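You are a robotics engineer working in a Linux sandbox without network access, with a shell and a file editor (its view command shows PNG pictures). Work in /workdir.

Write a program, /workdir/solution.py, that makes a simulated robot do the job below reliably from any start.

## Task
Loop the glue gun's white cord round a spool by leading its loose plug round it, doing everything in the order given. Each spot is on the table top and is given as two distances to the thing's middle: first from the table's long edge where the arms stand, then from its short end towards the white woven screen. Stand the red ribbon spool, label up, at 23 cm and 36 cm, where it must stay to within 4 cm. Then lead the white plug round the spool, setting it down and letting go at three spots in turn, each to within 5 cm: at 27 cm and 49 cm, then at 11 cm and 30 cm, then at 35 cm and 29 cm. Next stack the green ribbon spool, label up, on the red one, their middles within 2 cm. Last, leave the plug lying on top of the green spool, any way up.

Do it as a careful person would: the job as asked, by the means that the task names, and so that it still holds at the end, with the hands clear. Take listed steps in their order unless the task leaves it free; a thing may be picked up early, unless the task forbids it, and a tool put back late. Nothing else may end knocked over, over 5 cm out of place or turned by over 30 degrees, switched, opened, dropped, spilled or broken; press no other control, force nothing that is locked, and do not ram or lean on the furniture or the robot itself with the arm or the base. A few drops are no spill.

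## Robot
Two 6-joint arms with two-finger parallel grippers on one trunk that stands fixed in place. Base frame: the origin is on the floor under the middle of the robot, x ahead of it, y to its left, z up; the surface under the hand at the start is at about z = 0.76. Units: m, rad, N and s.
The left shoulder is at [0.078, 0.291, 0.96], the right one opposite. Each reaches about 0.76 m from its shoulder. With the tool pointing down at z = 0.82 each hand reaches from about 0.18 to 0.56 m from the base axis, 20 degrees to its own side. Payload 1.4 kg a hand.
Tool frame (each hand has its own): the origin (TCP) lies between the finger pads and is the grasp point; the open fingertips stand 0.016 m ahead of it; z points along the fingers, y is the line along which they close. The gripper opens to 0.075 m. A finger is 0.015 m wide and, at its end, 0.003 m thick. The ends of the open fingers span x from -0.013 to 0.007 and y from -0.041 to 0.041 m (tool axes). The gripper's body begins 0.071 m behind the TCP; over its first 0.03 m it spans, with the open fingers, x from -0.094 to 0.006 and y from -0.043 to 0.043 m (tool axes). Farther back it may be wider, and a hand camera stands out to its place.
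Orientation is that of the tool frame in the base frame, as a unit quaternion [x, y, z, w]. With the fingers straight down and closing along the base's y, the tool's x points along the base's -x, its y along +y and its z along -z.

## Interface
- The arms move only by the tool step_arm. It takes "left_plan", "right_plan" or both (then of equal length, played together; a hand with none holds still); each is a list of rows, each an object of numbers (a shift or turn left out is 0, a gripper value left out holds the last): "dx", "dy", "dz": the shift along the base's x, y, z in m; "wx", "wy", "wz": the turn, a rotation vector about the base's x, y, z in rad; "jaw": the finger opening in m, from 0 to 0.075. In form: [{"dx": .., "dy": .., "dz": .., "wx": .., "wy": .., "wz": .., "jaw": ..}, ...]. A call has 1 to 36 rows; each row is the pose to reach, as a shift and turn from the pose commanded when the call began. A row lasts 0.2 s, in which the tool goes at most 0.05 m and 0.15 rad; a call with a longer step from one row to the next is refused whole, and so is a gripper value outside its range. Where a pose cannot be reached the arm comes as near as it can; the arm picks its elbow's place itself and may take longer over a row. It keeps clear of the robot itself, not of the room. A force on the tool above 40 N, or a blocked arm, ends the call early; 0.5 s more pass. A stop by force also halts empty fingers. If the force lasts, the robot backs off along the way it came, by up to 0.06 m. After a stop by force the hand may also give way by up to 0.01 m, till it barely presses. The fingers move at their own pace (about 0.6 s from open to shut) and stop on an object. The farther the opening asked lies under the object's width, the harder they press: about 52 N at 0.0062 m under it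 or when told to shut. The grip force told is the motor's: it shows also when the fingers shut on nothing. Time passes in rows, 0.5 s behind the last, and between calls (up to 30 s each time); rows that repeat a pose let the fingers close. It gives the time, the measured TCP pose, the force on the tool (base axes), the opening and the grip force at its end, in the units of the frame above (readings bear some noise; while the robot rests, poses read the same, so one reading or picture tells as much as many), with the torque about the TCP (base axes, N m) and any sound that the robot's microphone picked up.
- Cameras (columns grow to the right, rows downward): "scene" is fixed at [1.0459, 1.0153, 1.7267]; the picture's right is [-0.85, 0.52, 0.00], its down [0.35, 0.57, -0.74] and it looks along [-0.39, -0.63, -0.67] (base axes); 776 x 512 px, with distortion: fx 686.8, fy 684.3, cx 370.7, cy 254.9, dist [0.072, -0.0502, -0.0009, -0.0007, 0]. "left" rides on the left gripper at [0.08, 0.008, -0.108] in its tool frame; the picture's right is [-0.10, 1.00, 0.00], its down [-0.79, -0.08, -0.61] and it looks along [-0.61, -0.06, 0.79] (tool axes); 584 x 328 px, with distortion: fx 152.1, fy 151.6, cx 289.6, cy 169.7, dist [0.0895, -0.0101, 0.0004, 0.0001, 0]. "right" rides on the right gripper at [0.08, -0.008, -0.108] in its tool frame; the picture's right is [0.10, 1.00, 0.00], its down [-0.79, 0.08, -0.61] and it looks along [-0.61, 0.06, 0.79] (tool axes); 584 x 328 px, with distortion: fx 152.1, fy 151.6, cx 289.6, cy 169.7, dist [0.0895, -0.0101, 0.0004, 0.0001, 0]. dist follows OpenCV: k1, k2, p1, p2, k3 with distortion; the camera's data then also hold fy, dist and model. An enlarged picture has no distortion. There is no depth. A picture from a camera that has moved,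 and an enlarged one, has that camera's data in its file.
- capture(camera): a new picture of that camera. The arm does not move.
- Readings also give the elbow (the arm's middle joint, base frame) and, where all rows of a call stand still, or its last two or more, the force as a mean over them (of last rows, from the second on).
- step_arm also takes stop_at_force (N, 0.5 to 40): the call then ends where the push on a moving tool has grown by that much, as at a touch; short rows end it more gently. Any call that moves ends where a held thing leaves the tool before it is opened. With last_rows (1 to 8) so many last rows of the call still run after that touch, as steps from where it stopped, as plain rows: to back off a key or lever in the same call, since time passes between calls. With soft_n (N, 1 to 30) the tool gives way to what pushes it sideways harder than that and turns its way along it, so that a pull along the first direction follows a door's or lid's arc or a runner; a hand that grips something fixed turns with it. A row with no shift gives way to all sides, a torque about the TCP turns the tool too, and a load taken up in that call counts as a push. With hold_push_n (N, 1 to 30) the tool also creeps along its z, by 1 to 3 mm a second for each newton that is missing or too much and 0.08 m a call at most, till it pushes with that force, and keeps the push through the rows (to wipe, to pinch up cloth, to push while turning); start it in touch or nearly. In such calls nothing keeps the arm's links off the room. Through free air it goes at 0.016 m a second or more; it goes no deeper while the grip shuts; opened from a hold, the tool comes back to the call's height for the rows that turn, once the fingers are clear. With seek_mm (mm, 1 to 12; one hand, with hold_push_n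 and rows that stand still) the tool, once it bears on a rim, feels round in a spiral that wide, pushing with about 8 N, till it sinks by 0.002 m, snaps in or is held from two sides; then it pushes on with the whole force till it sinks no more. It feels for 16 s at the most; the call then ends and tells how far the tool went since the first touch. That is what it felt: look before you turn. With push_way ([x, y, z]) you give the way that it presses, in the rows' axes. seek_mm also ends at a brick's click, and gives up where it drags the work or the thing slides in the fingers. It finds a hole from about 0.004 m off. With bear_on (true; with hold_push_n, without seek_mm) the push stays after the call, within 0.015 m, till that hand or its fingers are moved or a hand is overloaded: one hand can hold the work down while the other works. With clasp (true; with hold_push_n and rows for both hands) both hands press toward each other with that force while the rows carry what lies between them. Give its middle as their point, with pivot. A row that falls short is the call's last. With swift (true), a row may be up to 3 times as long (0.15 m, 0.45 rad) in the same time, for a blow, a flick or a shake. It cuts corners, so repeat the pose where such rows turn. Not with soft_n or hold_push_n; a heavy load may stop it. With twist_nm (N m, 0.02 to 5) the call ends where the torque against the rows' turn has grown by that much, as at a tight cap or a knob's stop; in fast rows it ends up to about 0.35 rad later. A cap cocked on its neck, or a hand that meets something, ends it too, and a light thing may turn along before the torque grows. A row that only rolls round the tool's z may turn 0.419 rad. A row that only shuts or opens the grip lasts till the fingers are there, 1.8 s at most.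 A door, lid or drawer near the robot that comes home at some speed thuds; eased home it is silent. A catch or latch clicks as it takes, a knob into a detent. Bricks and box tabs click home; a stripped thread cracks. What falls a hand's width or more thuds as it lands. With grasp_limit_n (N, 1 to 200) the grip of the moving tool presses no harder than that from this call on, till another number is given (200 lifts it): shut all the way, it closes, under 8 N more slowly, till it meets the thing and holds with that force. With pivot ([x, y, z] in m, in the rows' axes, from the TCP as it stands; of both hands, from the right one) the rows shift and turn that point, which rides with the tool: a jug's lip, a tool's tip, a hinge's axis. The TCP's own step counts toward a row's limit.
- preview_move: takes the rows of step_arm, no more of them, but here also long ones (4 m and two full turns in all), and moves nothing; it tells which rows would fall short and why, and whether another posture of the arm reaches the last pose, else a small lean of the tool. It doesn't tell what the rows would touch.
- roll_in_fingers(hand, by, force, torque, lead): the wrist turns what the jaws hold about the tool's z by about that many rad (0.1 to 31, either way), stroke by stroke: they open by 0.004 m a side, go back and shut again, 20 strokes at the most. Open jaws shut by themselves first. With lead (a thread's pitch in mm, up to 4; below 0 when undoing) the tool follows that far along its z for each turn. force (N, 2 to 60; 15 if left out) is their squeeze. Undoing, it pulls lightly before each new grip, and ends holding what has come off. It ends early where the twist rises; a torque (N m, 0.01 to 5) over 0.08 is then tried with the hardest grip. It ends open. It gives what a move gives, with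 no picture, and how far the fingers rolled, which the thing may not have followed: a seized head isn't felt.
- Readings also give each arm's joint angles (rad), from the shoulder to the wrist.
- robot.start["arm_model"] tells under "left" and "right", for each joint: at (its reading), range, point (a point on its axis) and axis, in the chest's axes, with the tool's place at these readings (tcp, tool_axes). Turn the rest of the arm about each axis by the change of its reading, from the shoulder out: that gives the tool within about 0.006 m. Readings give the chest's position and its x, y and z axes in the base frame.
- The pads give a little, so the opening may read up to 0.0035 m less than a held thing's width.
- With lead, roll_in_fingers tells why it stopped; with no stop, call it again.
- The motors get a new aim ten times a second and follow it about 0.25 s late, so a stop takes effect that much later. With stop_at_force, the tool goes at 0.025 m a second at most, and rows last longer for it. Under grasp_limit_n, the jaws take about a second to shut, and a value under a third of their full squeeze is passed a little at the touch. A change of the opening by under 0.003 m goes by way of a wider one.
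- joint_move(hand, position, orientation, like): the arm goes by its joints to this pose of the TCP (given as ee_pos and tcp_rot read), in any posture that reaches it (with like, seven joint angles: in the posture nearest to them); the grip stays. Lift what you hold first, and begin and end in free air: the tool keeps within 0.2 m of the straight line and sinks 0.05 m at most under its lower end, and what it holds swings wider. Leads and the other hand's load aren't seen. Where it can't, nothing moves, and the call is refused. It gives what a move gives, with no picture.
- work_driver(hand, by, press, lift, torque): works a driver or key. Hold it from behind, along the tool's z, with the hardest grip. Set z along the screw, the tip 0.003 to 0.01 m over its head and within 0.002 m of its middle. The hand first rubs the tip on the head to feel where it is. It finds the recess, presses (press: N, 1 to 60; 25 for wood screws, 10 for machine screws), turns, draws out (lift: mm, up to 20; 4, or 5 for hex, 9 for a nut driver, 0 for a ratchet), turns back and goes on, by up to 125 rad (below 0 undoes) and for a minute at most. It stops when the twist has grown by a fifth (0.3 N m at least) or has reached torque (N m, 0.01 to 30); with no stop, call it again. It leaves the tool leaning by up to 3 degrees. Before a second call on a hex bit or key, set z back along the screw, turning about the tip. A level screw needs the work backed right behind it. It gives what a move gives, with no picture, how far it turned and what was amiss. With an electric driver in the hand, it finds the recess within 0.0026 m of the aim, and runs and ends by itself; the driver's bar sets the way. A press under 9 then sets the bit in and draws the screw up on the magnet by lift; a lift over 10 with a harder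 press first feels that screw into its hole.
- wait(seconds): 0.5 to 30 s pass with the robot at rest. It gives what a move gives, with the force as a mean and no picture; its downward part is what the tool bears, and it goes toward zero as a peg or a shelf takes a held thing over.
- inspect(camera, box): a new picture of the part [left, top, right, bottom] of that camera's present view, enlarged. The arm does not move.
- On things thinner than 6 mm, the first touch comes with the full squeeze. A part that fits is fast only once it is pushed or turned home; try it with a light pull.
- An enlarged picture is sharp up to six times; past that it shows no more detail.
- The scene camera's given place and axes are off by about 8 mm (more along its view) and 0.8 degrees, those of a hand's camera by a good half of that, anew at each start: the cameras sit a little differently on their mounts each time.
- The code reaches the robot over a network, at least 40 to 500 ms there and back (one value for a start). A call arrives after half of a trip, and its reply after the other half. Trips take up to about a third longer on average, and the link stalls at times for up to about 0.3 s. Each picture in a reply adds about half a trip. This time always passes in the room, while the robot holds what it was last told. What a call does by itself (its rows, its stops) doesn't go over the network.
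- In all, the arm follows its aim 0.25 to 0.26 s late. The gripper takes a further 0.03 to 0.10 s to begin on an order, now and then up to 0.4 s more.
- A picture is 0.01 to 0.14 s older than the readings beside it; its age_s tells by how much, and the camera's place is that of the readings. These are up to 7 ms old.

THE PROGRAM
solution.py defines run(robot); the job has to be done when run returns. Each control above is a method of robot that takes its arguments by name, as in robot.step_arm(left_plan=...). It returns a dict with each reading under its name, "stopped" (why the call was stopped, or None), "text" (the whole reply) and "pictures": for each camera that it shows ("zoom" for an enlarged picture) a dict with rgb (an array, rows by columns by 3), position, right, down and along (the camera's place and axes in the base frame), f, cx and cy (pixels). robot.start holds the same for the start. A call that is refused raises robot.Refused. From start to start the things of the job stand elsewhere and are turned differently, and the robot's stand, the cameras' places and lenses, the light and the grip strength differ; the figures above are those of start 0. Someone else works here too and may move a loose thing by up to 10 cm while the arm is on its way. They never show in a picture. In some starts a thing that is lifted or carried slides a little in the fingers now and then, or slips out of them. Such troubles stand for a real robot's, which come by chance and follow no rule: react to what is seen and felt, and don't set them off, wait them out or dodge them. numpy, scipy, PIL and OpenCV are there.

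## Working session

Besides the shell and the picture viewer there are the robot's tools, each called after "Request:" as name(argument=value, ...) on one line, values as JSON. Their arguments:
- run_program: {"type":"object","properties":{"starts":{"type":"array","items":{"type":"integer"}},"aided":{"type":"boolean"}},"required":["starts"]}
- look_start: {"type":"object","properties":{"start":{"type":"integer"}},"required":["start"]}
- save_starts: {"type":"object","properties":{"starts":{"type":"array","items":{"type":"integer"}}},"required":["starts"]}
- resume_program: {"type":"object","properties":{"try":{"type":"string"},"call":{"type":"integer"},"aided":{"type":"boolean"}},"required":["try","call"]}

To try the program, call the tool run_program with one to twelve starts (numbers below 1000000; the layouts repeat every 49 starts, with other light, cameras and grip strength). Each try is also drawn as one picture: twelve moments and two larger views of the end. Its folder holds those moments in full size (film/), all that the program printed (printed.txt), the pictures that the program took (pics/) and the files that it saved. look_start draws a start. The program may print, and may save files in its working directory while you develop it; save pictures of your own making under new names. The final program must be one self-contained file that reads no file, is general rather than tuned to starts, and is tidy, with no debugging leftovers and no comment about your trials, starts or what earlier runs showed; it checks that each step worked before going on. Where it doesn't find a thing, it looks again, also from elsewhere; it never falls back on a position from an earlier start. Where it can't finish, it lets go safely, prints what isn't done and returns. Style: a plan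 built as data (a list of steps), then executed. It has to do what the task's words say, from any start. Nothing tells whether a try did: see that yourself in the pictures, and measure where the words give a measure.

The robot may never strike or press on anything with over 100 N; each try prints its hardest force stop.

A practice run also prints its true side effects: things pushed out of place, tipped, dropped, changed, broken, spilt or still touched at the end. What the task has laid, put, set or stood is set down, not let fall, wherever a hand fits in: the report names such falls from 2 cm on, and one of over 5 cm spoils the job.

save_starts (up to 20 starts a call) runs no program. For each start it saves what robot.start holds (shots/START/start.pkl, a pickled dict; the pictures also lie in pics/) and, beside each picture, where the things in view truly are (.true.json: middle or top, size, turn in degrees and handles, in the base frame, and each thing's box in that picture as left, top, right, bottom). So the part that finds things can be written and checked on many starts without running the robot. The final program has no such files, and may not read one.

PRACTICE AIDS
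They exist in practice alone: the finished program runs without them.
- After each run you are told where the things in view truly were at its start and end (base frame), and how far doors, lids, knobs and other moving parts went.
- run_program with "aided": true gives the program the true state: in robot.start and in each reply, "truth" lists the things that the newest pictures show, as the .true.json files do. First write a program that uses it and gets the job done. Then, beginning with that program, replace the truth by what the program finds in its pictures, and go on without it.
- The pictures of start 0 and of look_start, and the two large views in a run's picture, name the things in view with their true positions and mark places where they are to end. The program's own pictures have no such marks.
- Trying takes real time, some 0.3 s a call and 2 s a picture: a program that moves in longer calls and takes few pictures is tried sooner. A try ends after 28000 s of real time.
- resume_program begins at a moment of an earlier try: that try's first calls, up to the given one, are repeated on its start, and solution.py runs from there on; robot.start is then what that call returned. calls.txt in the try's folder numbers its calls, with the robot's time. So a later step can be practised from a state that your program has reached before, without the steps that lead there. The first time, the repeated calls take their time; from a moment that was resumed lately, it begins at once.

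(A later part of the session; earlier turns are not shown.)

```bash
cd /workdir && cat src/e_job.py
```

```text
# ---------------------------------------------------------------- the job

SPOOL_GRIP, SPOOL_FORCE = 0.011, 20  # how far under its top a spool is gripped, and how hard
PLUG_GRIP, PLUG_FORCE, PLUG_WIDTHS = np.array([-0.003, 0.0, 0.0]), 30, (0.018, 0.06)
STACK_Z = TABLE_Z + 2 * SPOOL_HEIGHT
Carry = namedtuple("Carry", "cost hand grasp rots")


class Unfinished(Exception):
    """A step could not be done."""


def clearance(pos, rot, obstacles):
    """Least distance from the open hand to the table and to upright cylinders, less a margin that grows behind the fingers."""
    outline = hand_outline(OPEN)
    points, behind = pos[..., None, :] + outline @ np.swapaxes(rot, -1, -2), np.maximum(-outline[:, 2], 0)
    least = points[..., 2] - TABLE_Z - 0.1 * behind
    for top, radius in obstacles:
        margin = 0.006 + np.minimum(0.3 * behind, 0.02)
        least = np.minimum(least, outside(gap(points, top) - radius, points[..., 2] - top[2]) - margin)
    return least.min(-1)


def strain(hand, pos, rot, obstacles):
    """How awkward these poses are for a hand: 0 if easy, 10 or more if it can't take them."""
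    spare = hand.reach.spare(pos, rot)
    cost = np.where(spare > 0.004, 20 * np.maximum(0.03 - spare, 0), 10.0)
    cost += 100 * np.maximum(0.002 - clearance(pos, rot, obstacles), 0)
    return cost + 100 * np.maximum(0.015 - hand.reach.room(pos, rot), 0)


def back_off(rot):
    """The way out from a grip: back along the fingers and a little upwards."""
    return 0.02 * UP - 0.035 * rot[..., 2]


class Workplace:
    """The two hands, the table's measures and what is known of the things on it."""

    def __init__(self, robot):
        self.link = Link(robot)
        self.hands = [Hand(self.link, name) for name in ("left", "right")]
        self.corner = self.table_axes = None
        self.spools, self.plug, self.failed_grasps = {}, None, []

    def mistrust(self, hand, rot):
        """A cost for orientations like those in which this hand has lately failed to grip."""
        return sum(0.7 * ((rot * old).sum((-1, -2)) > 2.8) for user, old in self.failed_grasps if user is hand)

    def spot(self, from_edge, from_end, height=0.0):
        return self.corner + np.array([from_edge, from_end]) @ self.table_axes + height * UP

    def obstacles(self, but=None):
        found = [(top, SPOOL_RADIUS) for colour, top in self.spools.items() if colour != but]
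        if self.plug and but != "plug":
            found.append((self.plug.centre + 0.015 * UP, 0.025))
        return found

    def nearer_hand(self, point):
        return min(self.hands, key=lambda hand: gap(hand.reach.base, point))

    def park(self, hand):
        place = at_height(hand.reach.base * [1, 1.5, 1] + [0.16, 0, 0], 1.0)
        if np.linalg.norm(hand.aim[0] - place) > 0.05:
            hand.travel(place, hand.reach.facing(place, 0.2), OPEN)

    def take_turn(self, hand):
        for other in self.hands:
            if other is not hand:
                self.park(other)

    def clear_hands(self):
        """Set down and let go of whatever is still held, and take both hands out of the way."""
        for hand in self.hands:
            if PLUG_WIDTHS[0] < hand.opening() < OPEN - 0.003:
                hand.touch_down(TABLE_Z + 0.026, 0.012)
                hand.set_jaw(OPEN)
            self.park(hand)

    def overlook(self, hand, point, side=0.0):
        """Bring a hand to where its camera looks steeply down on a point that lies so far to its side."""
        pitch, roll, ahead = grid(np.arange(-0.2, 1.1, 0.1), np.arange(-1.2, 1.21, 0.3), (0.02, 0.035))
        rots = tool_rotation(heading(point - hand.reach.base), pitch, 0.0, roll)
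        pos = point - np.einsum("nij,jn->ni", rots, np.broadcast_arrays(ahead, side, 0.096))
        pos[:, 2] = np.maximum(pos[:, 2], max([TABLE_Z] + [top[2] for top, _ in self.obstacles()]) + 0.05)
        steepness = unit(pos + rots @ hand.mount[0] - point)[:, 2]
        best = np.argmin(strain(hand, pos, rots, []) - 5 * steepness + 0.4 * abs(roll) + 2 * np.maximum(-pitch, 0))
        self.take_turn(hand)
        hand.travel(pos[best], rots[best], OPEN)

    def measure_edge(self, hand, inward, places):
        """Find an edge from above, looking along it, then measure it with the fingers close over it."""
        along = np.cross(UP, inward) * (1 if inward[1] else -1)
        rot = tool_rotation(heading(along), 0.0, 0.0, 0.0)
        for place in places:
            hand.travel(place, rot, OPEN)
            hand.look(hand.pose()[0], 0.05)
            rough = table_edge(hand.look(), inward, place + 0.1 * along, 0.25)
            if rough is None:
                continue
            over = place - rough[1] * ((place - rough[0]) @ rough[1] - 0.04)
            hand.travel(at_height(over, TABLE_Z + 0.06), rot)
            hand.look(hand.pose()[0], 0.05)
            edge = table_edge(hand.look(), inward, over + 0.03 * along, 0.14)
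            if edge is not None:
                return over - edge[1] * ((over - edge[0]) @ edge[1]), edge[1]
        raise Unfinished("the table's edges were not found")

    def measure_table(self):
        hand = self.hands[0]
        self.take_turn(hand)
        places = np.array([[0.4, 0.4, 0.95], [0.34, 0.52, 0.98], [0.45, 0.3, 0.98]])
        on_end, from_end = self.measure_edge(hand, -np.eye(3)[1], places)
        places = on_end * [0, 1, 0] + np.array([[0.28, -0.33, 0.95], [0.34, -0.25, 1.0], [0.24, -0.4, 1.0]])
        on_edge, inward = self.measure_edge(hand, np.eye(3)[0], places)
        inward = unit(inward + np.cross(UP, from_end))
        self.table_axes = np.array([inward, np.cross(inward, UP)])
        self.corner = at_height(on_edge + self.table_axes[1] * ((on_end - on_edge) @ self.table_axes[1]), TABLE_Z)
        note("corner", self.corner, np.degrees(heading(inward)))


class SpoolWork(Workplace):
    """Finding and moving the spools."""

    def search_views(self):
        """Pictures of the whole work place: the fixed camera's first, then the hands' from several places."""
        yield View(self.link.robot.capture(camera="scene")["pictures"]["scene"])
        for spot in ((0.2, 0.6), (0.22, 0.3), (0.34, 0.5), (0.3, 0.15), (0.12, 0.45), (0.3, 0.75)):
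            place = self.spot(*spot, 0.19)
            hand = self.nearer_hand(place)
            self.take_turn(hand)
            hand.travel(place, hand.reach.facing(place, 0.15), OPEN)
            yield hand.look()

    def search_spool(self, colour):
        """Look for a spool from one place after another, and make sure of it from close by."""
        for view in self.search_views():
            rough = spot_spool(view, colour, self.spot(0.27, 0.45, SPOOL_HEIGHT), (0.3, 0.45))
            if rough is not None:
                hand = self.nearer_hand(rough)
                self.overlook(hand, rough)
                self.spools[colour] = rough
                if self.see_spool(hand, colour, wide=True) is not None:
                    return
        raise Unfinished(f"the {colour} spool was not found")

    def see_spool(self, hand, colour, wide=False):
        """Measure a spool with the hand camera where it stands now: the middle of its top, or None if it is lost."""
        last = self.spools.pop(colour)
        for attempt in range(wide, 2):
            guess = spot_spool(hand.look(), colour, last, 0.16) if attempt else last
            for _ in range(2):
                top = None if guess is None else measure_spool(hand.look(guess, 0.06), colour, guess)
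                note_spool(self, hand, colour, top)
                if top is not None and gap(top, guess) < 0.025:
                    self.spools[colour] = top
                    return top
                guess = top
        return None

    def study_spool(self, hand, colour):
        """Take a hand over a spool and measure it; search for it if it is not there."""
        for _ in range(3):
            if colour not in self.spools:
                self.search_spool(colour)
            self.overlook(hand, self.spools[colour])
            if self.see_spool(hand, colour) is not None:
                return self.spools[colour]
        raise Unfinished(f"the {colour} spool could not be measured")

    def match_hands(self, colour):
        """Let both hands measure one spool, and take it that the truth lies between their measures."""
        for _ in range(3):
            tops = np.array([self.study_spool(hand, colour) for hand in self.hands[::-1]])
            if gap(*tops) < 0.05:
                self.spools[colour] = tops.mean(0)
                for hand, top in zip(self.hands[::-1], tops):
                    hand.correct((top - tops.mean(0)) * FLAT)
                note("bias", *[hand.bias for hand in self.hands])
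                return
        raise Unfinished("the two hands' measures do not agree")

    def plan_spool(self, colour, goal):
        """The hand and its orientations for taking the spool and for standing its top at goal, or None."""
        best = (5.0, None)
        lean, toward = np.meshgrid(np.arange(0, 0.9, 0.04), np.arange(-1.2, 1.21, 0.15), indexing="ij")
        for hand in self.hands:
            ends = []
            for top in (self.spools[colour], goal):
                rot = tool_rotation(heading(top - hand.reach.base) + toward, lean, 0.0, 0.0)
                pos = top - SPOOL_GRIP * UP + np.zeros_like(rot[..., 0])
                others = [other for other in self.obstacles(colour) if gap(other[0], top) > 0.03]
                cost = 0.4 * abs(toward) + np.maximum(*(strain(hand, pos + z * UP, rot, others) for z in (0.0, 0.05)))
                cost += 10 * (hand.reach.spare(pos + 0.04 * UP, rot) < 0.012) + self.mistrust(hand, rot)
                ends.append((cost.min(1), rot[np.arange(len(rot)), cost.argmin(1)]))
            total = ends[0][0] + ends[1][0] + lean[:, 0] + gap(self.spools[colour], hand.reach.base)
            if total.min() < best[0]:
                best = (total.min(), (hand, ends[0][1][total.argmin()], ends[1][1][total.argmin()]))
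        return best[1]

    def hover_over(self, hand, colour, rot):
        """Measure a spool from just above with the hand so turned; True if it is about where it was thought."""
        thought = self.spools[colour]
        self.take_turn(hand)
        hand.travel(thought + 0.05 * UP, rot, OPEN)
        top = self.see_spool(hand, colour)
        return top is not None and gap(top, thought) < 0.04

    def take_spool(self, hand, colour, rot):
        """Try to grip a spool, and keep in mind how that went; True if the hand holds it."""
        held = self.hover_over(hand, colour, rot) and self.grip_spool(hand, colour, rot)
        self.failed_grasps = [] if held else self.failed_grasps + [(hand, rot)]
        return held

    def grip_spool(self, hand, colour, rot):
        """Centre the open fingers over the spool, lower them round it and shut them; True if they hold it."""
        planned = top = self.spools[colour]
        if hand.reach.spare(top + np.outer([-SPOOL_GRIP, 0.03], UP), np.array([rot, rot])).min() < 0.01:
            return False
        for _ in range(5):
            hover = top + 0.028 * UP
            if np.linalg.norm(hover - hand.pose()[0]) > 0.012:
                hand.follow([(hover, rot)], 0.015)
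            hand.settle(hover, rot, (0.004, 0.0008, 0.005))
            top = self.see_spool(hand, colour)
            if top is None or gap(top, planned) > 0.03:
                return False
            off = (top - hand.pose()[0]) * FLAT @ rot
            if abs(off[1]) < 0.0013 and abs(off[0]) < 0.005:
                break
        if abs(off[1]) > 0.0025 or abs(off[0]) > 0.008:
            return False
        grip = top - SPOOL_GRIP * UP
        hand.shift((grip - hand.pose()[0]) * UP, 0.008)
        for _ in range(3):
            short = (grip - hand.pose()[0])[2]
            if short > -0.003 or hand.aim[0][2] < grip[2] - 0.018:
                break
            hand.shift(short * UP)
        note("  at", hand.pose()[0] - grip, off)
        if hand.pose()[0][2] < grip[2] + 0.008:
            if hand.set_jaw(0.0, SPOOL_FORCE) and hand.opening() > 2 * SPOOL_RADIUS - 0.006:
                note("  opening", hand.opening())
                return True
            note("  opening BAD", hand.opening())
            hand.set_jaw(OPEN)
        hand.follow([(top + 0.05 * UP, rot)], 0.015)
        return False

    def carry_spool(self, hand, colour, goal, put, base=None):
        """Carry the gripped spool no higher than need be and stand it with its top at goal.

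        A spool that it is to stand on is looked at on the way; if that has moved, this one is stood beside it.
        """
        start, (pos, rot) = self.spools[colour], hand.pose()
        held = rot.T @ (start - pos)
        passed = [top[2] for top, radius in self.obstacles(colour) if gap_to_way(top, start, goal) < radius + 0.055]
        lift = max(start[2], goal[2], *np.add(passed, SPOOL_HEIGHT)) + 0.02 - start[2] + pos[2]
        hand.follow([(at_height(pos, lift), hand.aim[1])], 0.015)
        if base and gap(start, goal) > 0.12:
            beside = goal + 0.1 * put[:, 1] * np.sign((start - goal) @ put[:, 1]) - 0.04 * put[:, 0]
            if hand.follow([(at_height(beside, lift), put)], 0.02):
                top = self.see_spool(hand, base)
                if top is None or gap(top, goal) > 0.03:
                    goal = start
        end = goal - put @ held
        if hand.opening() > SPOOL_RADIUS:
            hand.follow([(at_height(end, lift), put)], 0.02)
        if hand.opening() > SPOOL_RADIUS:
            hand.settle(at_height(end, lift), put, (0.003, 0.003, 0.01))
            hand.touch_down(end[2], 0.009)
        hand.set_jaw(OPEN)
        pos, rot = hand.pose()
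        self.spools[colour] = at_height(pos + rot @ held, goal[2])
        hand.follow([(hand.aim[0] + 0.075 * UP, hand.aim[1])], 0.012)
        return self.see_spool(hand, colour)

    def stand_spool(self, colour, spot, tolerance):
        """Move a spool until it is seen to stand at a spot; from one hand to the other if neither reaches both ends."""
        goal = self.spot(*spot, SPOOL_HEIGHT)
        for _ in range(8):
            if colour not in self.spools:
                self.search_spool(colour)
            if gap(self.spools[colour], goal) < tolerance and abs(self.spools[colour] - goal)[2] < SPOOL_HEIGHT / 2:
                return
            relays = [self.spot(a, b, SPOOL_HEIGHT) for a in (0.2, 0.12) for b in (0.36, 0.26, 0.46)]
            free = [relay for relay in relays if all(gap(relay, top) > 0.09 for top, _ in self.obstacles())]
            plans = ((target, self.plan_spool(colour, target)) for target in [goal] + free)
            target, plan = next((pair for pair in plans if pair[1]), (None, None))
            if plan is None:
                raise Unfinished(f"the {colour} spool is out of reach")
            hand, take, put = plan
            note("PLAN", colour, hand.name, np.degrees(np.arccos(np.clip(-take[2, 2], -1, 1))))
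< truncated lines 294-362 >
...0)
        self.overlook(hand, middle, side)
        second = hand.look(middle, 0.045 + 0.02 * len(found))
        agreed = [agreed_plug([first, second], [plugs, find_plug(second, plugs[0].centre, 0.03, level)], level)
                  for level, plugs in found]
        note_plugs(self, "PLUG", second, agreed)
        agreed = [plug for plug in agreed if plug and not any(
            gap(plug.centre, top) < SPOOL_RADIUS and plug.centre[2] < top[2] - 0.02 for top in self.spools.values())]
        if agreed:
            self.plug, self.plug_seen_by = max(agreed, key=lambda plug: plug.score), hand
        return bool(agreed)

    def search_plug(self, hand=None):
        """Look for the plug where it was last, then over the table outwards from there."""
        last = self.plug.centre if self.plug else self.spot(0.4, 0.48, 0.025)
        if self.plug and self.locate_plug(hand or self.nearer_hand(last), last, 0.05):
            return
        spots = [self.spot(a, b, 0.025) for a, b in zip(*grid(np.arange(0.06, 0.55, 0.12), np.arange(0.06, 0.85, 0.12)))]
        tops = [top + 0.025 * UP for top in self.spools.values()]
        for spot in sorted([at_height(last, TABLE_Z + 0.025)] + spots + tops, key=lambda spot: gap(spot, last)):
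            if self.locate_plug(self.nearer_hand(spot), spot, 0.08):
                return
        raise Unfinished("the plug was not found")

    def find_things(self):
        self.search_spool("green")
        self.search_spool("red")
        self.search_plug()
        self.plug_start, self.plug_seen_by = self.plug.centre, None

    def plug_grip(self):
        """The point at which to grip the plug as it lies, and the level direction in which the fingers close."""
        _, centre, rot = self.plug
        side = unit(np.cross(UP, rot[:, 1]) if abs(rot[2, 1]) < 0.7 else max(rot.T[::2], key=lambda a: -abs(a[2])) * FLAT)
        middle = centre + side * (plug_extent(rot, side) - plug_extent(rot, -side)) / 2
        return middle + UP * np.clip(0.028 - plug_extent(rot, -UP), 0.0, 0.012), side

    def plug_way(self, places):
        """The grip's places for carrying the plug: up from where it lies, then a little above each of these."""
        grip = self.plug_grip()[0]
        first = at_height(grip, max(places[0][2], self.plug_level()))
        return np.array([first, *places]) + (grip[2] - self.plug_level() + 0.018) * UP

    def plan_carry(self, hand, places, turns):
        """The best grasp and orientations for carrying the plug over these places, turning it as told."""
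        (grip, side), way, obstacles = self.plug_grip(), self.plug_way(places), self.obstacles("plug")
        flip, lean = grid([0, np.pi], np.arange(-1.2, 1.21, 0.1))
        square = tool_rotation(heading(side) + np.pi / 2 + flip, 0, 0, 0)
        square = Rotation.from_rotvec(np.outer(lean, side)).as_matrix() @ square
        twist, tip = grid(np.arange(-0.5, 0.51, 0.1), np.arange(-0.8, 0.81, 0.1))
        skews = Rotation.from_rotvec(np.outer(twist, UP) + np.outer(tip, np.cross(side, UP)))
        grasps = skews.as_matrix()[None] @ square[:, None]
        pos = grip - grasps @ PLUG_GRIP + max(TABLE_Z - self.plug_level(), 0.0) * UP
        take = np.maximum(*(strain(hand, pos + part * back_off(grasps), grasps, obstacles) for part in (0.0, 0.8)))
        take += skews.magnitude() + 2 * np.maximum(skews.magnitude() - 0.3, 0) + self.mistrust(hand, grasps)

        extra = np.arange(-2.4, 2.41, 0.15)
        angles = np.r_[0.0, turns] + np.outer(extra, np.linspace(0, 1, len(way) + 1)[1:])
        rots = turn_z(angles)[None] @ square[:, None, None]
        strains = strain(hand, way - rots @ PLUG_GRIP, rots, obstacles)
        put = strains[..., -1] + 0.1 * np.minimum(strains[..., :-1], 3).sum(-1) + 0.8 * extra ** 2
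        rolls = hand.reach.wrist_angles(way - rots @ PLUG_GRIP, rots)[..., 3]
        put += np.where((abs(np.diff(rolls)) < 2.5).all(-1), 0.0, np.inf)
        jump = abs(hand.reach.wrist_angles(pos, grasps)[..., 3, None] - rolls[:, None, :, 0]) > 2.5
        total = np.where(jump, np.inf, take[:, :, None] + put[:, None] + 0.4 * abs(lean)[:, None, None])
        i, j, k = np.unravel_index(total.argmin(), total.shape)
        note("  plan", hand.name, total.min(), np.degrees([lean[i], twist[j], tip[j], extra[k]]).round())
        return Carry(total.min(), hand, grasps[i, j], rots[i, k])

    def choose_carry(self, places, turns):
        """The easiest carry by either hand, planned on that hand's own measure of the plug."""
        if self.plug_seen_by is None:
            self.search_plug()
        carries = [self.plan_carry(hand, places, turns) for hand in self.hands]
        for carry in sorted(carries, key=lambda carry: carry.cost + 0.2 * (carry.hand is not self.plug_seen_by)):
            if carry.hand is not self.plug_seen_by:
                self.search_plug(carry.hand)
                carry = self.plan_carry(carry.hand, places, turns)
            if carry.cost < 10:
                return carry
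        raise Unfinished("the plug is out of reach")

    def follow_plug(self, hand, within, doubt):
        """Renew the plug's place from where the hand stands now; True if it shows there, lying as before."""
        view = hand.look(self.plug.centre, within + 0.035)
        plug = track_plug(view, self.plug, within, self.plug_level())
        note_plug(self, "TRACK", view, plug)
        if plug.score < PLUG_FAINT / 2 or angle_between(plug.rot, self.plug.rot) > min(0.15 + 3 * plug.score, 0.6):
            return False
        self.plug = self.plug._replace(centre=view.nearest(plug.centre, self.plug.centre, np.array(doubt), 0.007))
        return True

    def grip_plug(self, hand, rot):
        """Bring the fingers round the plug's body, feel for the table beside it and shut them; True if they hold it."""
        def hover(distance):
            grip = self.plug_grip()[0] - rot @ PLUG_GRIP
            return at_height(grip, max(grip[2], level - tips + 0.001)) + distance * back_off(rot)

        planned, level, self.plug_seen_by = self.plug.centre, self.plug_level(), None
        tips = (hand_outline(OPEN) @ rot.T)[:, 2].min()
        self.take_turn(hand)
        hand.travel(hover(1.5), rot, OPEN)
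        seen = self.follow_plug(hand, 0.04, (0.011, 0.011, 0.013))
        if not (seen or self.plug_missed) or gap(self.plug.centre, planned) > 0.035:
            self.plug_missed = not seen
            return False
        self.plug_missed = False
        hand.follow([(hover(0.8), rot)], spare=0.003)
        hand.settle(hover(0.8), rot, (0.005, 0.004, 0.006), 3)
        if level < TABLE_Z + 0.015:
            level = np.clip((TABLE_Z + self.plug_level()) / 2, TABLE_Z - 0.01, TABLE_Z + 0.01)
            hand.shift(at_height(hover(0.0), level + 0.018 - tips) - hand.pose()[0])
            level = min(hand.touch_down(level + 0.005 - tips, 0.012, 0.014) + tips, TABLE_Z + 0.024)
        self.plug = self.plug._replace(centre=self.plug.centre + (level - 0.002 - self.plug_level()) * UP)
        self.follow_plug(hand, 0.025, (0.008, 0.008, 0.004))
        hand.shift(hover(0.0) - hand.pose()[0])
        hand.settle(hover(0.0), rot, (0.003, 0.004, 0.003), 3)
        shut = hand.set_jaw(0.0, PLUG_FORCE)
        note("  opening", hand.opening(), hand.pose()[0] - hover(0.0), "level", level - TABLE_Z)
        if shut and PLUG_WIDTHS[0] < hand.opening() < PLUG_WIDTHS[1]:
            note_inhand(self, hand, "grip")
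            return True
        self.failed_grasps.append((hand, rot))
        self.let_go(hand)
        return False

    def let_go(self, hand):
        """Open the fingers slowly, so that the plug settles between them, and draw them back."""
        if hand.opening() > PLUG_WIDTHS[0]:
            hand.send([{"jaw": opening} for opening in np.repeat(np.arange(hand.opening() + 0.004, OPEN, 0.004), 2).tolist() + [OPEN]])
        hand.set_jaw(OPEN)
        hand.follow([(hand.aim[0] + 1.7 * back_off(hand.aim[1]), hand.aim[1])])

    def pass_over(self, hand, pose):
        """Take the hand that holds the plug to a pose, rising on the way as far as it must to miss the spools."""
        (pos, rot), rises = hand.way([pose], 0.02), np.arange(0, 0.1, 0.005)
        free = clearance(pos + rises[:, None, None] * UP, rot, self.obstacles("plug")) > 0.002
        hand.follow(list(zip(pos + np.outer(ndimage.maximum_filter1d(rises[free.argmax(0)], 3), UP), rot)), 0.025)

    def carry_plug(self, carry, places):
        """Carry the plug over these places and set it down at the last; returns how many of them it got to."""
        hand, reached = carry.hand, -1
        if not self.grip_plug(hand, carry.grasp):
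            return 0
        way = self.plug_way(places)
        hand.shift((0.02 + 3 * hand.play()) * UP)
        for pose in zip(way - carry.rots @ PLUG_GRIP + np.outer(np.arange(len(way)) == 0, 3 * hand.play() * UP), carry.rots):
            self.pass_over(hand, pose)
            note_way(self, hand, reached + 1, pose)
            if hand.opening() < PLUG_WIDTHS[0]:
                self.plug = self.plug._replace(centre=at_height(hand.pose()[0], TABLE_Z + 0.025))
                break
            reached += 1
        else:
            self.failed_grasps = []
            hand.settle(*pose, (0.004, 0.004, 0.01), 2)
            note_inhand(self, hand, "over")
            hand.touch_down(pose[0][2] - 0.018, 0.01)
            self.plug = self.plug._replace(centre=at_height(hand.pose()[0], places[-1][2] + 0.025))
        note_held(self, hand)
        self.let_go(hand)
        return max(reached, 0)

    def lead_plug(self, spot, route):
        """Lead the plug along a route (spots, heights and turns in degrees) until it is seen lying at the spot."""
        goal = self.spot(*spot)
        places, turns = [self.spot(*row[:3]) for row in route], np.radians([row[3] for row in route])
        for attempt in range(12):
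            carry = self.choose_carry(places, turns)
            done = self.carry_plug(carry, places)
            self.search_plug(carry.hand)
            miss = (goal - self.plug.centre) * FLAT
            note("  miss", miss)
            if done < len(places):
                places, turns = places[done:], turns[done:] - np.r_[0, turns][done]
            elif gap(miss, 0.0) < min(0.025 + 0.004 * attempt, 0.04) and self.plug_level() < TABLE_Z + 0.02:
                if self.easy_heading is None:
                    self.easy_heading = heading(self.plug.rot[:, 1]) - 0.35
                return
            else:
                lift = (0.06 if gap_to_way(self.spools["red"], self.plug.centre, goal) < 0.07 else 0.0) * UP
                places, turns = [goal + 0.03 * unit(miss) + lift, goal + 0.012 * unit(miss)], np.zeros(2)
        raise Unfinished("the plug would not stay at its spot")

    def plug_on_top(self, within):
        top = self.spools["green"]
        return gap(self.plug.centre, top) < within and self.plug.centre[2] > top[2] - 0.012

    def plug_stays(self, hand):
        """True if the plug is seen on the green spool or, where it can't be made out, hides much of its label."""
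        found = self.locate_plug(hand, self.plug.centre, 0.04)
        top = self.see_spool(hand, "green")
        if top is None:
            top = self.study_spool(hand, "green")
        note("  on top?", self.plug.centre - top, self.plug_level(), found, label_hidden(hand.look(top, 0.06), "green", top))
        return self.plug_on_top(0.03) if found else label_hidden(hand.look(top, 0.06), "green", top) > 0.25

    def lay_plug(self, spot, aside, rest):
        """Lay the plug on the stack, after drawing slack into the cord, until it is seen to stay there."""
        for attempt in range(6):
            if self.plug_seen_by is None:
                self.search_plug()
            top = self.spools["green"]
            pull = unit((self.plug_start - top) * FLAT)
            turn = np.clip(wrap(self.easy_heading - heading(self.plug.rot[:, 1])), -0.8, 0.8) if attempt == 0 else 0.0
            sway = pull + (self.plug.rot[2, 2] > 0.7) * unit(turn_z(turn) @ self.plug.rot[:, 1] * FLAT)
            route = np.array([(self.plug.centre - top) * FLAT + 0.07 * UP, 0.1 * UP - 0.08 * pull, 0.01 * UP - 0.007 * sway, -0.007 * sway])
            carry = self.choose_carry(top + route, [0.0, turn, turn, turn])
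            if self.plug_on_top(0.06) or self.hover_over(carry.hand, "green", carry.rots[-1]):
                self.carry_plug(carry, self.spools["green"] + route)
            self.study_spool(carry.hand, "green")
            offset = self.stack_offset(carry.hand)
            if offset is None or gap(offset, 0.0) > 0.017 or gap(self.spools["red"], self.spot(*spot)) > 0.036:
                self.search_plug()
                if "green" in self.spools and gap(self.plug.centre, self.spools["green"]) < 0.07:
                    self.lead_plug(rest, [(*rest, 0.1, 0), (*rest, 0.0, 0)])
                self.stack_spools(spot, aside)
            elif self.plug_stays(carry.hand):
                return
        raise Unfinished("the plug would not stay on the green spool")


# Spots: from the table's long edge and from its short end. Routes add the plug's height and its turn in degrees.
RED_SPOT, HANDOVER_SPOT, ASIDE_SPOT = (0.23, 0.36), (0.16, 0.4), (0.24, 0.08)
PLUG_SPOTS = [(0.27, 0.49), (0.11, 0.30), (0.35, 0.29)]
PLAN = [
    ("measure the table", Job.measure_table, {}),
    ("find the spools and the plug", Job.find_things, {}),
    ("stand the green spool between the hands", Job.stand_spool, dict(colour="green", spot=HANDOVER_SPOT, tolerance=0.04)),
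    ("match the hands' measures", Job.match_hands, dict(colour="green")),
    ("stand the green spool out of the cord's way", Job.stand_spool, dict(colour="green", spot=ASIDE_SPOT, tolerance=0.04)),
    ("stand the red spool at its spot", Job.stand_spool, dict(colour="red", spot=RED_SPOT, tolerance=0.012)),
    ("lead the plug to the first spot", Job.lead_plug, dict(spot=PLUG_SPOTS[0], route=[
        (0.31, 0.5, 0.01, 0), (0.2, 0.51, 0.01, -5), (0.26, 0.5, 0.0, -15)])),
    ("lead the plug to the second spot", Job.lead_plug, dict(spot=PLUG_SPOTS[1], route=[
        (0.13, 0.45, 0.16, -10), (0.06, 0.28, 0.14, -25), (0.105, 0.3, 0.0, -25)])),
    ("lead the plug to the third spot", Job.lead_plug, dict(spot=PLUG_SPOTS[2], route=[
        (0.11, 0.28, 0.18, 0), (0.23, 0.21, 0.16, -5), (0.37, 0.27, 0.1, -10), (0.36, 0.285, 0.0, -10)])),
    ("stack the green spool on the red one", Job.stack_spools, dict(spot=RED_SPOT, aside=ASIDE_SPOT)),
    ("lay the plug on the green spool", Job.lay_plug, dict(spot=RED_SPOT, aside=ASIDE_SPOT, rest=PLUG_SPOTS[2])),
]


def run(robot):
    job = Job(robot)
    for done, (_, step, details) in enumerate(PLAN):
        try:
            step(job, **details)
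        except (Unfinished, robot.Refused) as trouble:
            print(f"Stopped: {trouble}. Not done: {'; '.join(name for name, _, _ in PLAN[done:])}.")
            break
    job.clear_hands()
```

```bash
cd /workdir && sed -n 290,366p src/e_job.py
```

```text
            if plan is None:
                raise Unfinished(f"the {colour} spool is out of reach")
            hand, take, put = plan
            note("PLAN", colour, hand.name, np.degrees(np.arccos(np.clip(-take[2, 2], -1, 1))))
            if self.take_spool(hand, colour, take):
                self.carry_spool(hand, colour, target, put)
        raise Unfinished(f"the {colour} spool would not stand in its place")

    def stack_offset(self, hand):
        """From the green spool's middle to the red one's under it, seen aslant; None if they don't show so stacked."""
        for back in (0.06, 0.1):
            if "green" not in self.spools or self.spools["green"][2] < STACK_Z - 0.02:
                return None
            top = self.spools["green"]
            place = top + 0.05 * UP - back * unit((top - hand.reach.base) * FLAT)
            self.take_turn(hand)
            hand.travel(place, hand.reach.facing(place, 0.3), OPEN)
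            if self.see_spool(hand, "green") is not None:
                foot = self.spools["green"] - (2 * SPOOL_HEIGHT - 0.003) * UP
                found = measure_foot(hand.look(foot + 0.02 * UP, 0.07), "red", foot)
                note_foot(self, foot, found)
                if found is not None and gap(found, foot) < 0.04:
                    self.spools["red"] = self.spools["green"] + found - foot - SPOOL_HEIGHT * UP
                    return found - foot
        return None

    def stack_spools(self, spot, aside):
        """Stand the green spool on the red one at its spot, until they are seen to be so."""
        hand = self.hands[0]
        for attempt in range(7):
            offset = self.stack_offset(hand)
            if offset is not None and gap(self.spools["red"], self.spot(*spot)) < 0.032:
                if gap(offset, 0.0) < (0.011 if attempt < 3 else 0.016):
                    return
                plan = self.plan_spool("green", self.spools["green"] + offset)
                if plan and self.take_spool(plan[0], "green", plan[1]):
                    self.carry_spool(plan[0], "green", self.spools["green"] + offset, plan[1])
                continue
            self.stand_spool("green", aside, 0.12)
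            self.study_spool(hand, "red")
            self.stand_spool("red", spot, 0.015)
            plan = self.plan_spool("green", self.spools["red"] + SPOOL_HEIGHT * UP)
            if plan is None:
                self.stand_spool("green", aside, 0.03)
            elif self.hover_over(plan[0], "red", plan[2]) and self.take_spool(plan[0], "green", plan[1]):
                base = "red" if attempt < 3 else None
                self.carry_spool(plan[0], "green", self.spools["red"] + SPOOL_HEIGHT * UP, plan[2], base)
        raise Unfinished("the green spool would not stand on the red one")


class Job(SpoolWork):
    """Finding and moving the plug, and the job as a whole."""

    def __init__(self, robot):
        super().__init__(robot)
        self.plug_seen_by = self.plug_start = self.easy_heading = None
        self.plug_missed = False

    def plug_level(self):
        return self.plug.centre[2] - plug_extent(self.plug.rot, -UP)

    def locate_plug(self, hand, guess, within):
        """Measure the plug from two sides with a hand's camera; True if both pictures show it near the guess."""
        levels = [TABLE_Z] + sorted(top[2] for top in self.spools.values() if gap(top, guess) < within + 0.02)[-1:]
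        side, self.plug_seen_by = 0.07 * np.sign(hand.reach.base[1]), None
        self.overlook(hand, guess, -side)
        first = hand.look(guess, within + 0.035)
        found = [(level, find_plug(first, guess, within, level)) for level in levels]
        note_plugs(self, "FIND", first, [plugs[0] for _, plugs in found])
        found = [(level, plugs) for level, plugs in found if plugs[0].score > PLUG_FAINT]
        if not found:
            return False
        middle = np.mean([plugs[0].centre for _, plugs in found], axis=0)
        self.overlook(hand, middle, side)
        second = hand.look(middle, 0.045 + 0.02 * len(found))
        agreed = [agreed_plug([first, second], [plugs, find_plug(second, plugs[0].centre, 0.03, level)], level)
                  for level, plugs in found]
```

```bash
cd /workdir && cat src/d_arm.py src/a_head.py
```

```text
# ---------------------------------------------------------------- moving

HAND_BALLS = np.array([(0, 0, 0), (-0.015, 0, -0.04), (-0.07, 0, -0.08), (-0.015, 0, -0.08), (-0.044, 0, -0.12),
                       (0.04, 0, -0.11), (0.08, 0, -0.108)])
BALLS = np.array([0.03, 0.045, 0.08, 0.065, 0.045, 0.02, 0.025, 0.045, 0.05, 0.04, 0.04])


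def outside(a, b):
    """Distance from a corner-shaped solid, given the distances beyond its two faces; negative inside it."""
    return np.hypot(np.maximum(a, 0), np.maximum(b, 0)) + np.minimum(np.maximum(a, b), 0)


def tool_rotation(bearing, pitch, yaw, roll):
    """Tool orientation from the arm's bearing and its wrist angles; all zero is fingers down, camera behind."""
    bearing, pitch, yaw, roll = np.broadcast_arrays(bearing, pitch, yaw, roll)
    lean = Rotation.from_euler("ZYX", np.stack([bearing, -pitch, yaw], -1).reshape(-1, 3)).as_matrix()
    return (lean @ np.diag([-1.0, 1.0, -1.0]) @ turn_z(roll.ravel() * 1.0)).reshape(roll.shape + (3, 3))


def hand_outline(opening):
    """Points on the outside of the fingers, the gripper's body and the camera, in the tool frame."""
    fingers = [(x, side * (opening / 2 + thick), z) for side in (-1, 1)
               for z, thick, xs in ((0.016, 0.003, (-0.013, 0.007)), (-0.01, 0.007, (-0.025, 0.007)),
                                    (-0.04, 0.016, (-0.05, -0.02, 0.007)), (-0.065, 0.026, (-0.06, -0.03, 0.007)))
               for x in xs]
    body = [(x, y, z) for x, z in ((-0.094, -0.065), (-0.094, -0.1), (-0.085, -0.14), (0.007, -0.071))
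            for y in np.linspace(-0.06, 0.06, 5)]
    camera = [np.array([0.08, 0.0, -0.108]) + d for d in np.r_[np.eye(3), -np.eye(3)] * [0.017, 0.025, 0.017]]
    return np.array(fingers + body + camera + [(0.04, 0.0, -0.11)])


def hand_solids(opening):
    """Convex solids that cover the fingers and the gripper's body, in the tool frame."""
    cuts = ((0.017, 0.004, -0.007), (-0.004, 0.008, -0.017), (-0.03, 0.02, -0.035), (-0.052, 0.03, -0.06), (-0.071, 0.03, -0.09))
    solids = [[(x, y, z) for x in (-0.094, 0.008) for y in (-0.062, 0.062) for z in (-0.06, -0.1)]]
    for side in (-1, 1):
        for pair in zip(cuts, cuts[1:]):
            solids.append([(x, side * (opening / 2 + y), z) for z, thick, back in pair
                           for x in (back, 0.008) for y in (-0.001, thick)])
    return np.array(solids)


class Reach:
    """Closed-form kinematics of one arm, from the robot's own description of it."""

    def __init__(self, model, chest):
        joints = [0, 1, 3, 4, 5, 6]
        points, axes = np.array(model["point"])[joints] + chest, np.array(model["axis"])[joints]
        tcp, rot = np.array(model["tcp"]) + chest, np.array(model["tool_axes"]).T
        wrist = points[5] + axes[5] * ((points[4] - points[5]) @ axes[5])
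        self.base = at_height(points[0], points[1, 2])
        self.stand_off = gap(points[1], self.base)
        self.links = np.linalg.norm(np.diff([*points[1:4], wrist], axis=0), axis=1)
        self.wrist = rot.T @ (wrist - tcp)
        ranges = np.array(model["range"])[joints[1:]]
        self.limits = ranges + (self.joints(tcp, rot)[0] - np.array(model["at"])[joints[1:]])[:, None]
        self.limits[3:] = np.diff(ranges[3:]) / 2 * [-1, 1]

    def wrist_angles(self, pos, rot):
        """Bearing, pitch, yaw and roll, as tool_rotation takes them."""
        z, x = rot[..., 2], rot[..., 0]
        out = unit((pos + rot @ self.wrist - self.base) * FLAT)
        pitch = np.arctan2((z * out).sum(-1), -z[..., 2])
        yaw = np.arcsin(np.clip((z * np.cross(UP, out)).sum(-1), -1, 1))
        back = -out * np.cos(pitch)[..., None] - UP * np.sin(pitch)[..., None]
        roll = np.arctan2((np.cross(back, x) * z).sum(-1), (back * x).sum(-1))
        return np.stack([heading(out), pitch, yaw, roll], -1)

    def joints(self, pos, rot):
        """Shoulder, elbow and the three wrist joints for tool poses, and the span from shoulder to wrist."""
        _, pitch, yaw, roll = np.moveaxis(self.wrist_angles(pos, rot), -1, 0)
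        upper, fore, link = self.links
        wrist = pos + rot @ self.wrist
        out = gap(wrist, self.base) - self.stand_off - link * np.sin(pitch)
        rise = wrist[..., 2] - self.base[2] + link * np.cos(pitch)
        span = np.hypot(out, rise)
        bend = np.arccos(np.clip((span ** 2 - upper ** 2 - fore ** 2) / (2 * upper * fore), -1, 1))
        shoulder = np.arctan2(out, rise) - np.arctan2(fore * np.sin(bend), upper + fore * np.cos(bend))
        return np.stack([shoulder, bend, np.pi - pitch - shoulder - bend, yaw, roll], -1), span

    def spare(self, pos, rot):
        """Reach left over at these tool poses; negative where a pose is out of reach or near a joint's end."""
        q, span = self.joints(pos, rot)
        free = ((q > self.limits[:, 0] + 0.08) & (q < self.limits[:, 1] - 0.08)).all(-1)
        free &= (abs(q[..., 3]) < 0.9) & (span > 0.15)
        return np.where(free, self.links[:2].sum() - span, -1.0)

    def ease(self, pos, rot, spare):
        """These poses, changed as far as the arm's length, its wrist and the robot's body demand."""
        for _ in range(8):
            q, span = self.joints(pos, rot)
            bearing, pitch, yaw, roll = self.wrist_angles(pos, rot).T
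            pos = pos + np.outer(np.maximum(0.008 - self.room(pos, rot), 0.0), [0.7, 0.0, 0.3])
            pos = pos - np.maximum(span - self.links[:2].sum() + spare, 0.0)[:, None] * turn_z(bearing)[..., 0]
            pitch = pitch + 0.6 * np.clip(q[:, 2] - self.limits[2, 1] + 0.08, 0.0, 0.3)
            rot = tool_rotation(bearing, pitch, np.clip(yaw, -0.95, 0.95), np.clip(roll, *self.limits[4] * 0.97))
        return pos, rot

    def between(self, pos, rot, step):
        """Poses a row apart on the way from the first of these through the others, turning by the wrist's own angles."""
        places = np.c_[pos, self.wrist_angles(pos, rot)]
        fine = tool_rotation(*np.linspace(places[:-1, 3:], places[1:, 3:], 11).T)
        turns = 10 * np.arccos(np.clip(((fine[:, 1:] * fine[:, :-1]).sum((2, 3)) - 1) / 2, -1, 1)).max(1)
        counts = np.maximum(np.linalg.norm(np.diff(pos, axis=0), axis=1) / step, turns / 0.14).astype(int) + 1
        way = np.concatenate([np.linspace(a, b, count + 1)[1:] for a, b, count in zip(places, places[1:], counts)])
        return way[:, :3], tool_rotation(*way[:, 3:].T)

    def balls(self, pos, rot):
        """Centres of the balls (radii in BALLS) that cover the hand and the forearm at these poses."""
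        shoulder = self.joints(pos, rot)[0][..., :1]
        pitch = self.wrist_angles(pos, rot)[..., 1:2]
        wrist = pos + rot @ self.wrist
        out = unit((wrist - self.base) * FLAT)
        elbow = self.base + self.stand_off * out + self.links[0] * (np.sin(shoulder) * out + np.cos(shoulder) * UP)
        joint = wrist - self.links[2] * (np.sin(pitch) * out - np.cos(pitch) * UP)
        arm = np.stack([wrist, joint, 0.67 * joint + 0.33 * elbow, 0.33 * joint + 0.67 * elbow], -2)
        return np.concatenate([pos[..., None, :] + HAND_BALLS @ np.swapaxes(rot, -1, -2), arm], -2)

    def room(self, pos, rot):
        """How far the hand stays from the robot's plinth and from the foot of its own arm."""
        balls = self.balls(pos, rot)
        plinth = outside(balls[..., 0] - PLINTH_X, balls[..., 2] - PLINTH_Z)
        foot = outside(gap(balls, self.base) - 0.055, balls[..., 2] - self.base[2])
        return np.minimum((np.minimum(plinth, foot) - BALLS).min(-1), gap(pos + rot @ self.wrist, self.base) - 0.06)

    def facing(self, pos, pitch=0.0, roll=0.0):
        """The orientation that leans the fingers outwards by pitch at this place."""
        rot = tool_rotation(heading(pos - self.base), pitch, 0.0, roll)
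        return tool_rotation(heading(pos + rot @ self.wrist - self.base), pitch, 0.0, roll)


class Hand:
    """One arm with its gripper and camera."""

    def __init__(self, link, name):
        start = link.robot.start
        self.link, self.name, self.bias = link, name, np.zeros(3)
        self.reach = Reach(start["arm_model"][name], np.array(start["chest position"]))
        self.aim = self.pose()
        self.lens = View(start["pictures"][name])
        pos, rot = self.aim
        self.mount = rot.T @ (self.lens.position - pos), self.lens.axes @ rot
        self.shifts = []

    def pose(self):
        reading = self.link.reading
        return reading[f"{self.name}_ee_pos"] - self.bias, Rotation.from_quat(reading[f"{self.name}_tcp_rot"]).as_matrix()

    def correct(self, error):
        """Allow from now on for an error in the places that this hand measures."""
        self.bias, self.reach.base = self.bias + error, self.reach.base - error
        self.aim = self.aim[0] - error, self.aim[1]

    def opening(self):
        return self.link.reading[f"{self.name}_opening"]

    def send(self, rows, **options):
        """Play rows that start from the present aim; False if they were stopped or fell short."""
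        reading = self.link.reading = self.link.robot.step_arm(**{f"{self.name}_plan": rows}, **options)
        short = re.search(r"out of reach.*?row (\d+)", reading["text"])
        if reading["stopped"]:
            self.aim = self.pose()
        elif short:
            last = rows[int(short[1]) - 1]
            self.aim = self.aim[0] + [last.get(axis, 0.0) for axis in ("dx", "dy", "dz")], self.pose()[1]
        return not (reading["stopped"] or short)

    def way(self, poses, step, spare=0.008):
        """Places and orientations a step apart from the present aim through the poses, kept within the arm's means."""
        return self.reach.ease(*self.reach.between(*map(np.array, zip(self.aim, *poses)), step), spare)

    def follow(self, poses, step=0.015, jaw=None, spare=0.008):
        """Move through the poses, or near them; False if the move was stopped or fell short."""
        way = zip(self.aim, *zip(*self.way(poses, step, spare)))
        way = list(zip(*self.reach.between(*map(np.array, way), 0.048)))
        way.append(way[-1])
        while way:
            batch, way = way[:36], way[36:]
            pos, rot = map(np.array, zip(*batch))
            values = np.c_[pos - self.aim[0], Rotation.from_matrix(rot @ self.aim[1].T).as_rotvec()]
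            grip = {} if jaw is None else {"jaw": jaw}
            if not self.send([dict(zip(("dx", "dy", "dz", "wx", "wy", "wz"), row), **grip) for row in values.tolist()]):
                return False
            self.aim = batch[-1]
        return True

    def error(self, pos, rot):
        now_pos, now_rot = self.pose()
        return pos - now_pos, Rotation.from_matrix(rot @ now_rot.T)

    def shift(self, by, step=0.01):
        return self.follow([(self.aim[0] + by, self.aim[1])], step, spare=0.003)

    def settle(self, pos, rot, tolerance=(0.003, 0.003, 0.003), tries=4):
        """Correct the aim until the readings agree with the pose, within a tolerance along each tool axis."""
        for attempt in range(tries + 1):
            shift, turn = self.error(pos, rot)
            off = abs(shift @ rot) > tolerance
            if not off.any() and turn.magnitude() < 0.04:
                return True
            aim = self.aim[0] + 0.8 * rot @ (shift @ rot * np.where(off, 1.0, 0.5))
            if attempt == tries or np.linalg.norm(aim - pos) > 0.025:
                return False
            self.follow([(aim, turn.as_matrix() @ self.aim[1])], 0.01, spare=0.003)

    def travel(self, pos, rot, jaw=None):
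        """Go to a pose, or near it, by way of the free air over the things on the table."""
        def raised(pos, rot):
            lowest = (pos[:, None] + hand_outline(OPEN) @ np.swapaxes(rot, 1, 2))[..., 2].min(1)
            return pos + np.outer(np.maximum(TRAVEL_Z - lowest, 0.0), UP), rot

        if gap(self.aim[0], pos) > 0.04 or self.error(pos, rot)[1].magnitude() > 0.3:
            ends = raised(*map(np.array, zip(self.aim, (pos, rot))))
            over = zip(*raised(*self.reach.between(*ends, 0.04)))
            if not self.follow([next(zip(*ends)), *over], 0.046, jaw):
                return False
        return self.follow([(pos, rot)], 0.025, jaw)

    def play(self):
        """How far the joints' friction can hold the hand above its aim: the more, the farther the arm is stretched."""
        return np.interp(gap(self.aim[0], self.reach.base), (0.45, 0.72), (0.0, 0.01))

    def touch_down(self, level, doubt, press=0.008):
        """Lower the hand towards a level until it, or what it holds, bears on something; returns the height of that."""
        self.shift(UP * min(level + doubt - self.pose()[0][2], 0.0), 0.008)
        heights = [np.inf, self.pose()[0][2]]
        seq = [heights[1] - level, heights[1] - self.aim[0][2]]  # DEV
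        for _ in range(20):
            self.shift(-0.004 * UP)
            now = self.pose()[0][2]
            seq += [heights[-1] - now]  # DEV
            if now < level - 2 * doubt or (heights[-2] - now < 0.0025 and self.aim[0][2] < now - self.play() - press):
                break
            heights.append(now)
        note("  down", now - level, self.aim[0][2] - now, "r", gap(self.aim[0], self.reach.base), np.round(np.array(seq) * 1000, 1))
        self.shift(UP * max(now - self.play() - 0.003 - self.aim[0][2], 0.0))
        return now

    def set_jaw(self, opening, force=None):
        return self.send([{"jaw": opening}] * 2, **({"grasp_limit_n": force} if force else {}))

    def look(self, point=None, radius=None):
        """A picture from the hand camera; enlarged round a point if one is given."""
        pos, rot = self.pose()
        if point is None:
            picture = self.link.robot.capture(camera=self.name)["pictures"][self.name]
        else:
            self.lens.position, self.lens.axes = pos + rot @ self.mount[0], self.mount[1] @ rot.T
            picture = self.link.enlarge(self.name, self.lens, point, radius)
            if self.opening() > 0.05:
                shift = camera_shift(View(picture, -self.bias), pos, rot, self.opening())
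                if shift is not None:
                    self.shifts.append(shift)
        view = View(picture, rot @ np.median(self.shifts or [np.zeros(3)], axis=0) - self.bias)
        view.hide(pos + hand_solids(self.opening()) @ rot.T)
        return view


class Link:
    """The robot and its latest readings."""

    def __init__(self, robot):
        self.robot, self.reading = robot, robot.start

    def enlarge(self, camera, lens, point, radius):
        """An enlarged picture of a ball round the point."""
        sight = unit(point - lens.position)
        side = unit(np.cross(sight, lens.axes[1]))
        pixels = lens.project(point + radius * np.array([side, -side, np.cross(sight, side), np.cross(side, sight)]))
        middle, half = pixels.mean(0), np.ptp(pixels, axis=0) / 2
        half = lens.size / 2 * np.clip((2 * half / lens.size).max(), 1 / 6, 0.9)
        middle = np.clip(middle, half, lens.size - half)
        box = np.r_[np.ceil(middle - half), np.floor(middle + half)].astype(int).tolist()
        return self.robot.inspect(camera=camera, box=box)["pictures"]["zoom"]


"""Loop the glue gun's cord round the red spool, stack the green spool on it and lay the plug on top."""
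import re
from collections import namedtuple

import cv2
import numpy as np
from scipy import ndimage
from scipy.spatial.transform import Rotation

UP = np.array([0.0, 0.0, 1.0])
FLAT = np.array([1.0, 1.0, 0.0])
TABLE_Z = 0.76
TRAVEL_Z = 0.895  # the hand's lowest point stays above this between places
PLINTH_X, PLINTH_Z = 0.152, 0.845  # the front and the top of the robot's own plinth

# Sizes of the things, in metres.
SPOOL_RADIUS, RIBBON_RADIUS, LABEL_RADIUS, SPOOL_HEIGHT = 0.035, 0.031, 0.028, 0.034
OTHER_COLOUR = {"red": "green", "green": "red"}

# The hand, in its tool frame.
OPEN = 0.075
FINGERTIP = np.array([0.007, 0.0, 0.016])


def unit(v):
    return v / np.linalg.norm(v, axis=-1, keepdims=True)


def gap(a, b):
    """Distance between places, seen from above."""
    return np.linalg.norm((np.asarray(a) - b)[..., :2], axis=-1)


def gap_to_way(point, start, end):
    """Distance from a place to a straight way, seen from above."""
    return gap(np.linspace(start, end, 40), point).min()


def angle_between(a, b):
    return Rotation.from_matrix(a @ b.T).magnitude()


def grid(*values):
    """All combinations of the values, as one flat array for each."""
    return [part.ravel() for part in np.meshgrid(*values)]


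def at_height(point, z):
    return np.array([point[0], point[1], z])


def wrap(angle):
    return (angle + np.pi) % (2 * np.pi) - np.pi


def heading(v):
    return np.arctan2(v[..., 1], v[..., 0])


def turn_z(angle):
    return Rotation.from_rotvec(np.outer(angle, UP)).as_matrix().reshape(np.shape(angle) + (3, 3))
```

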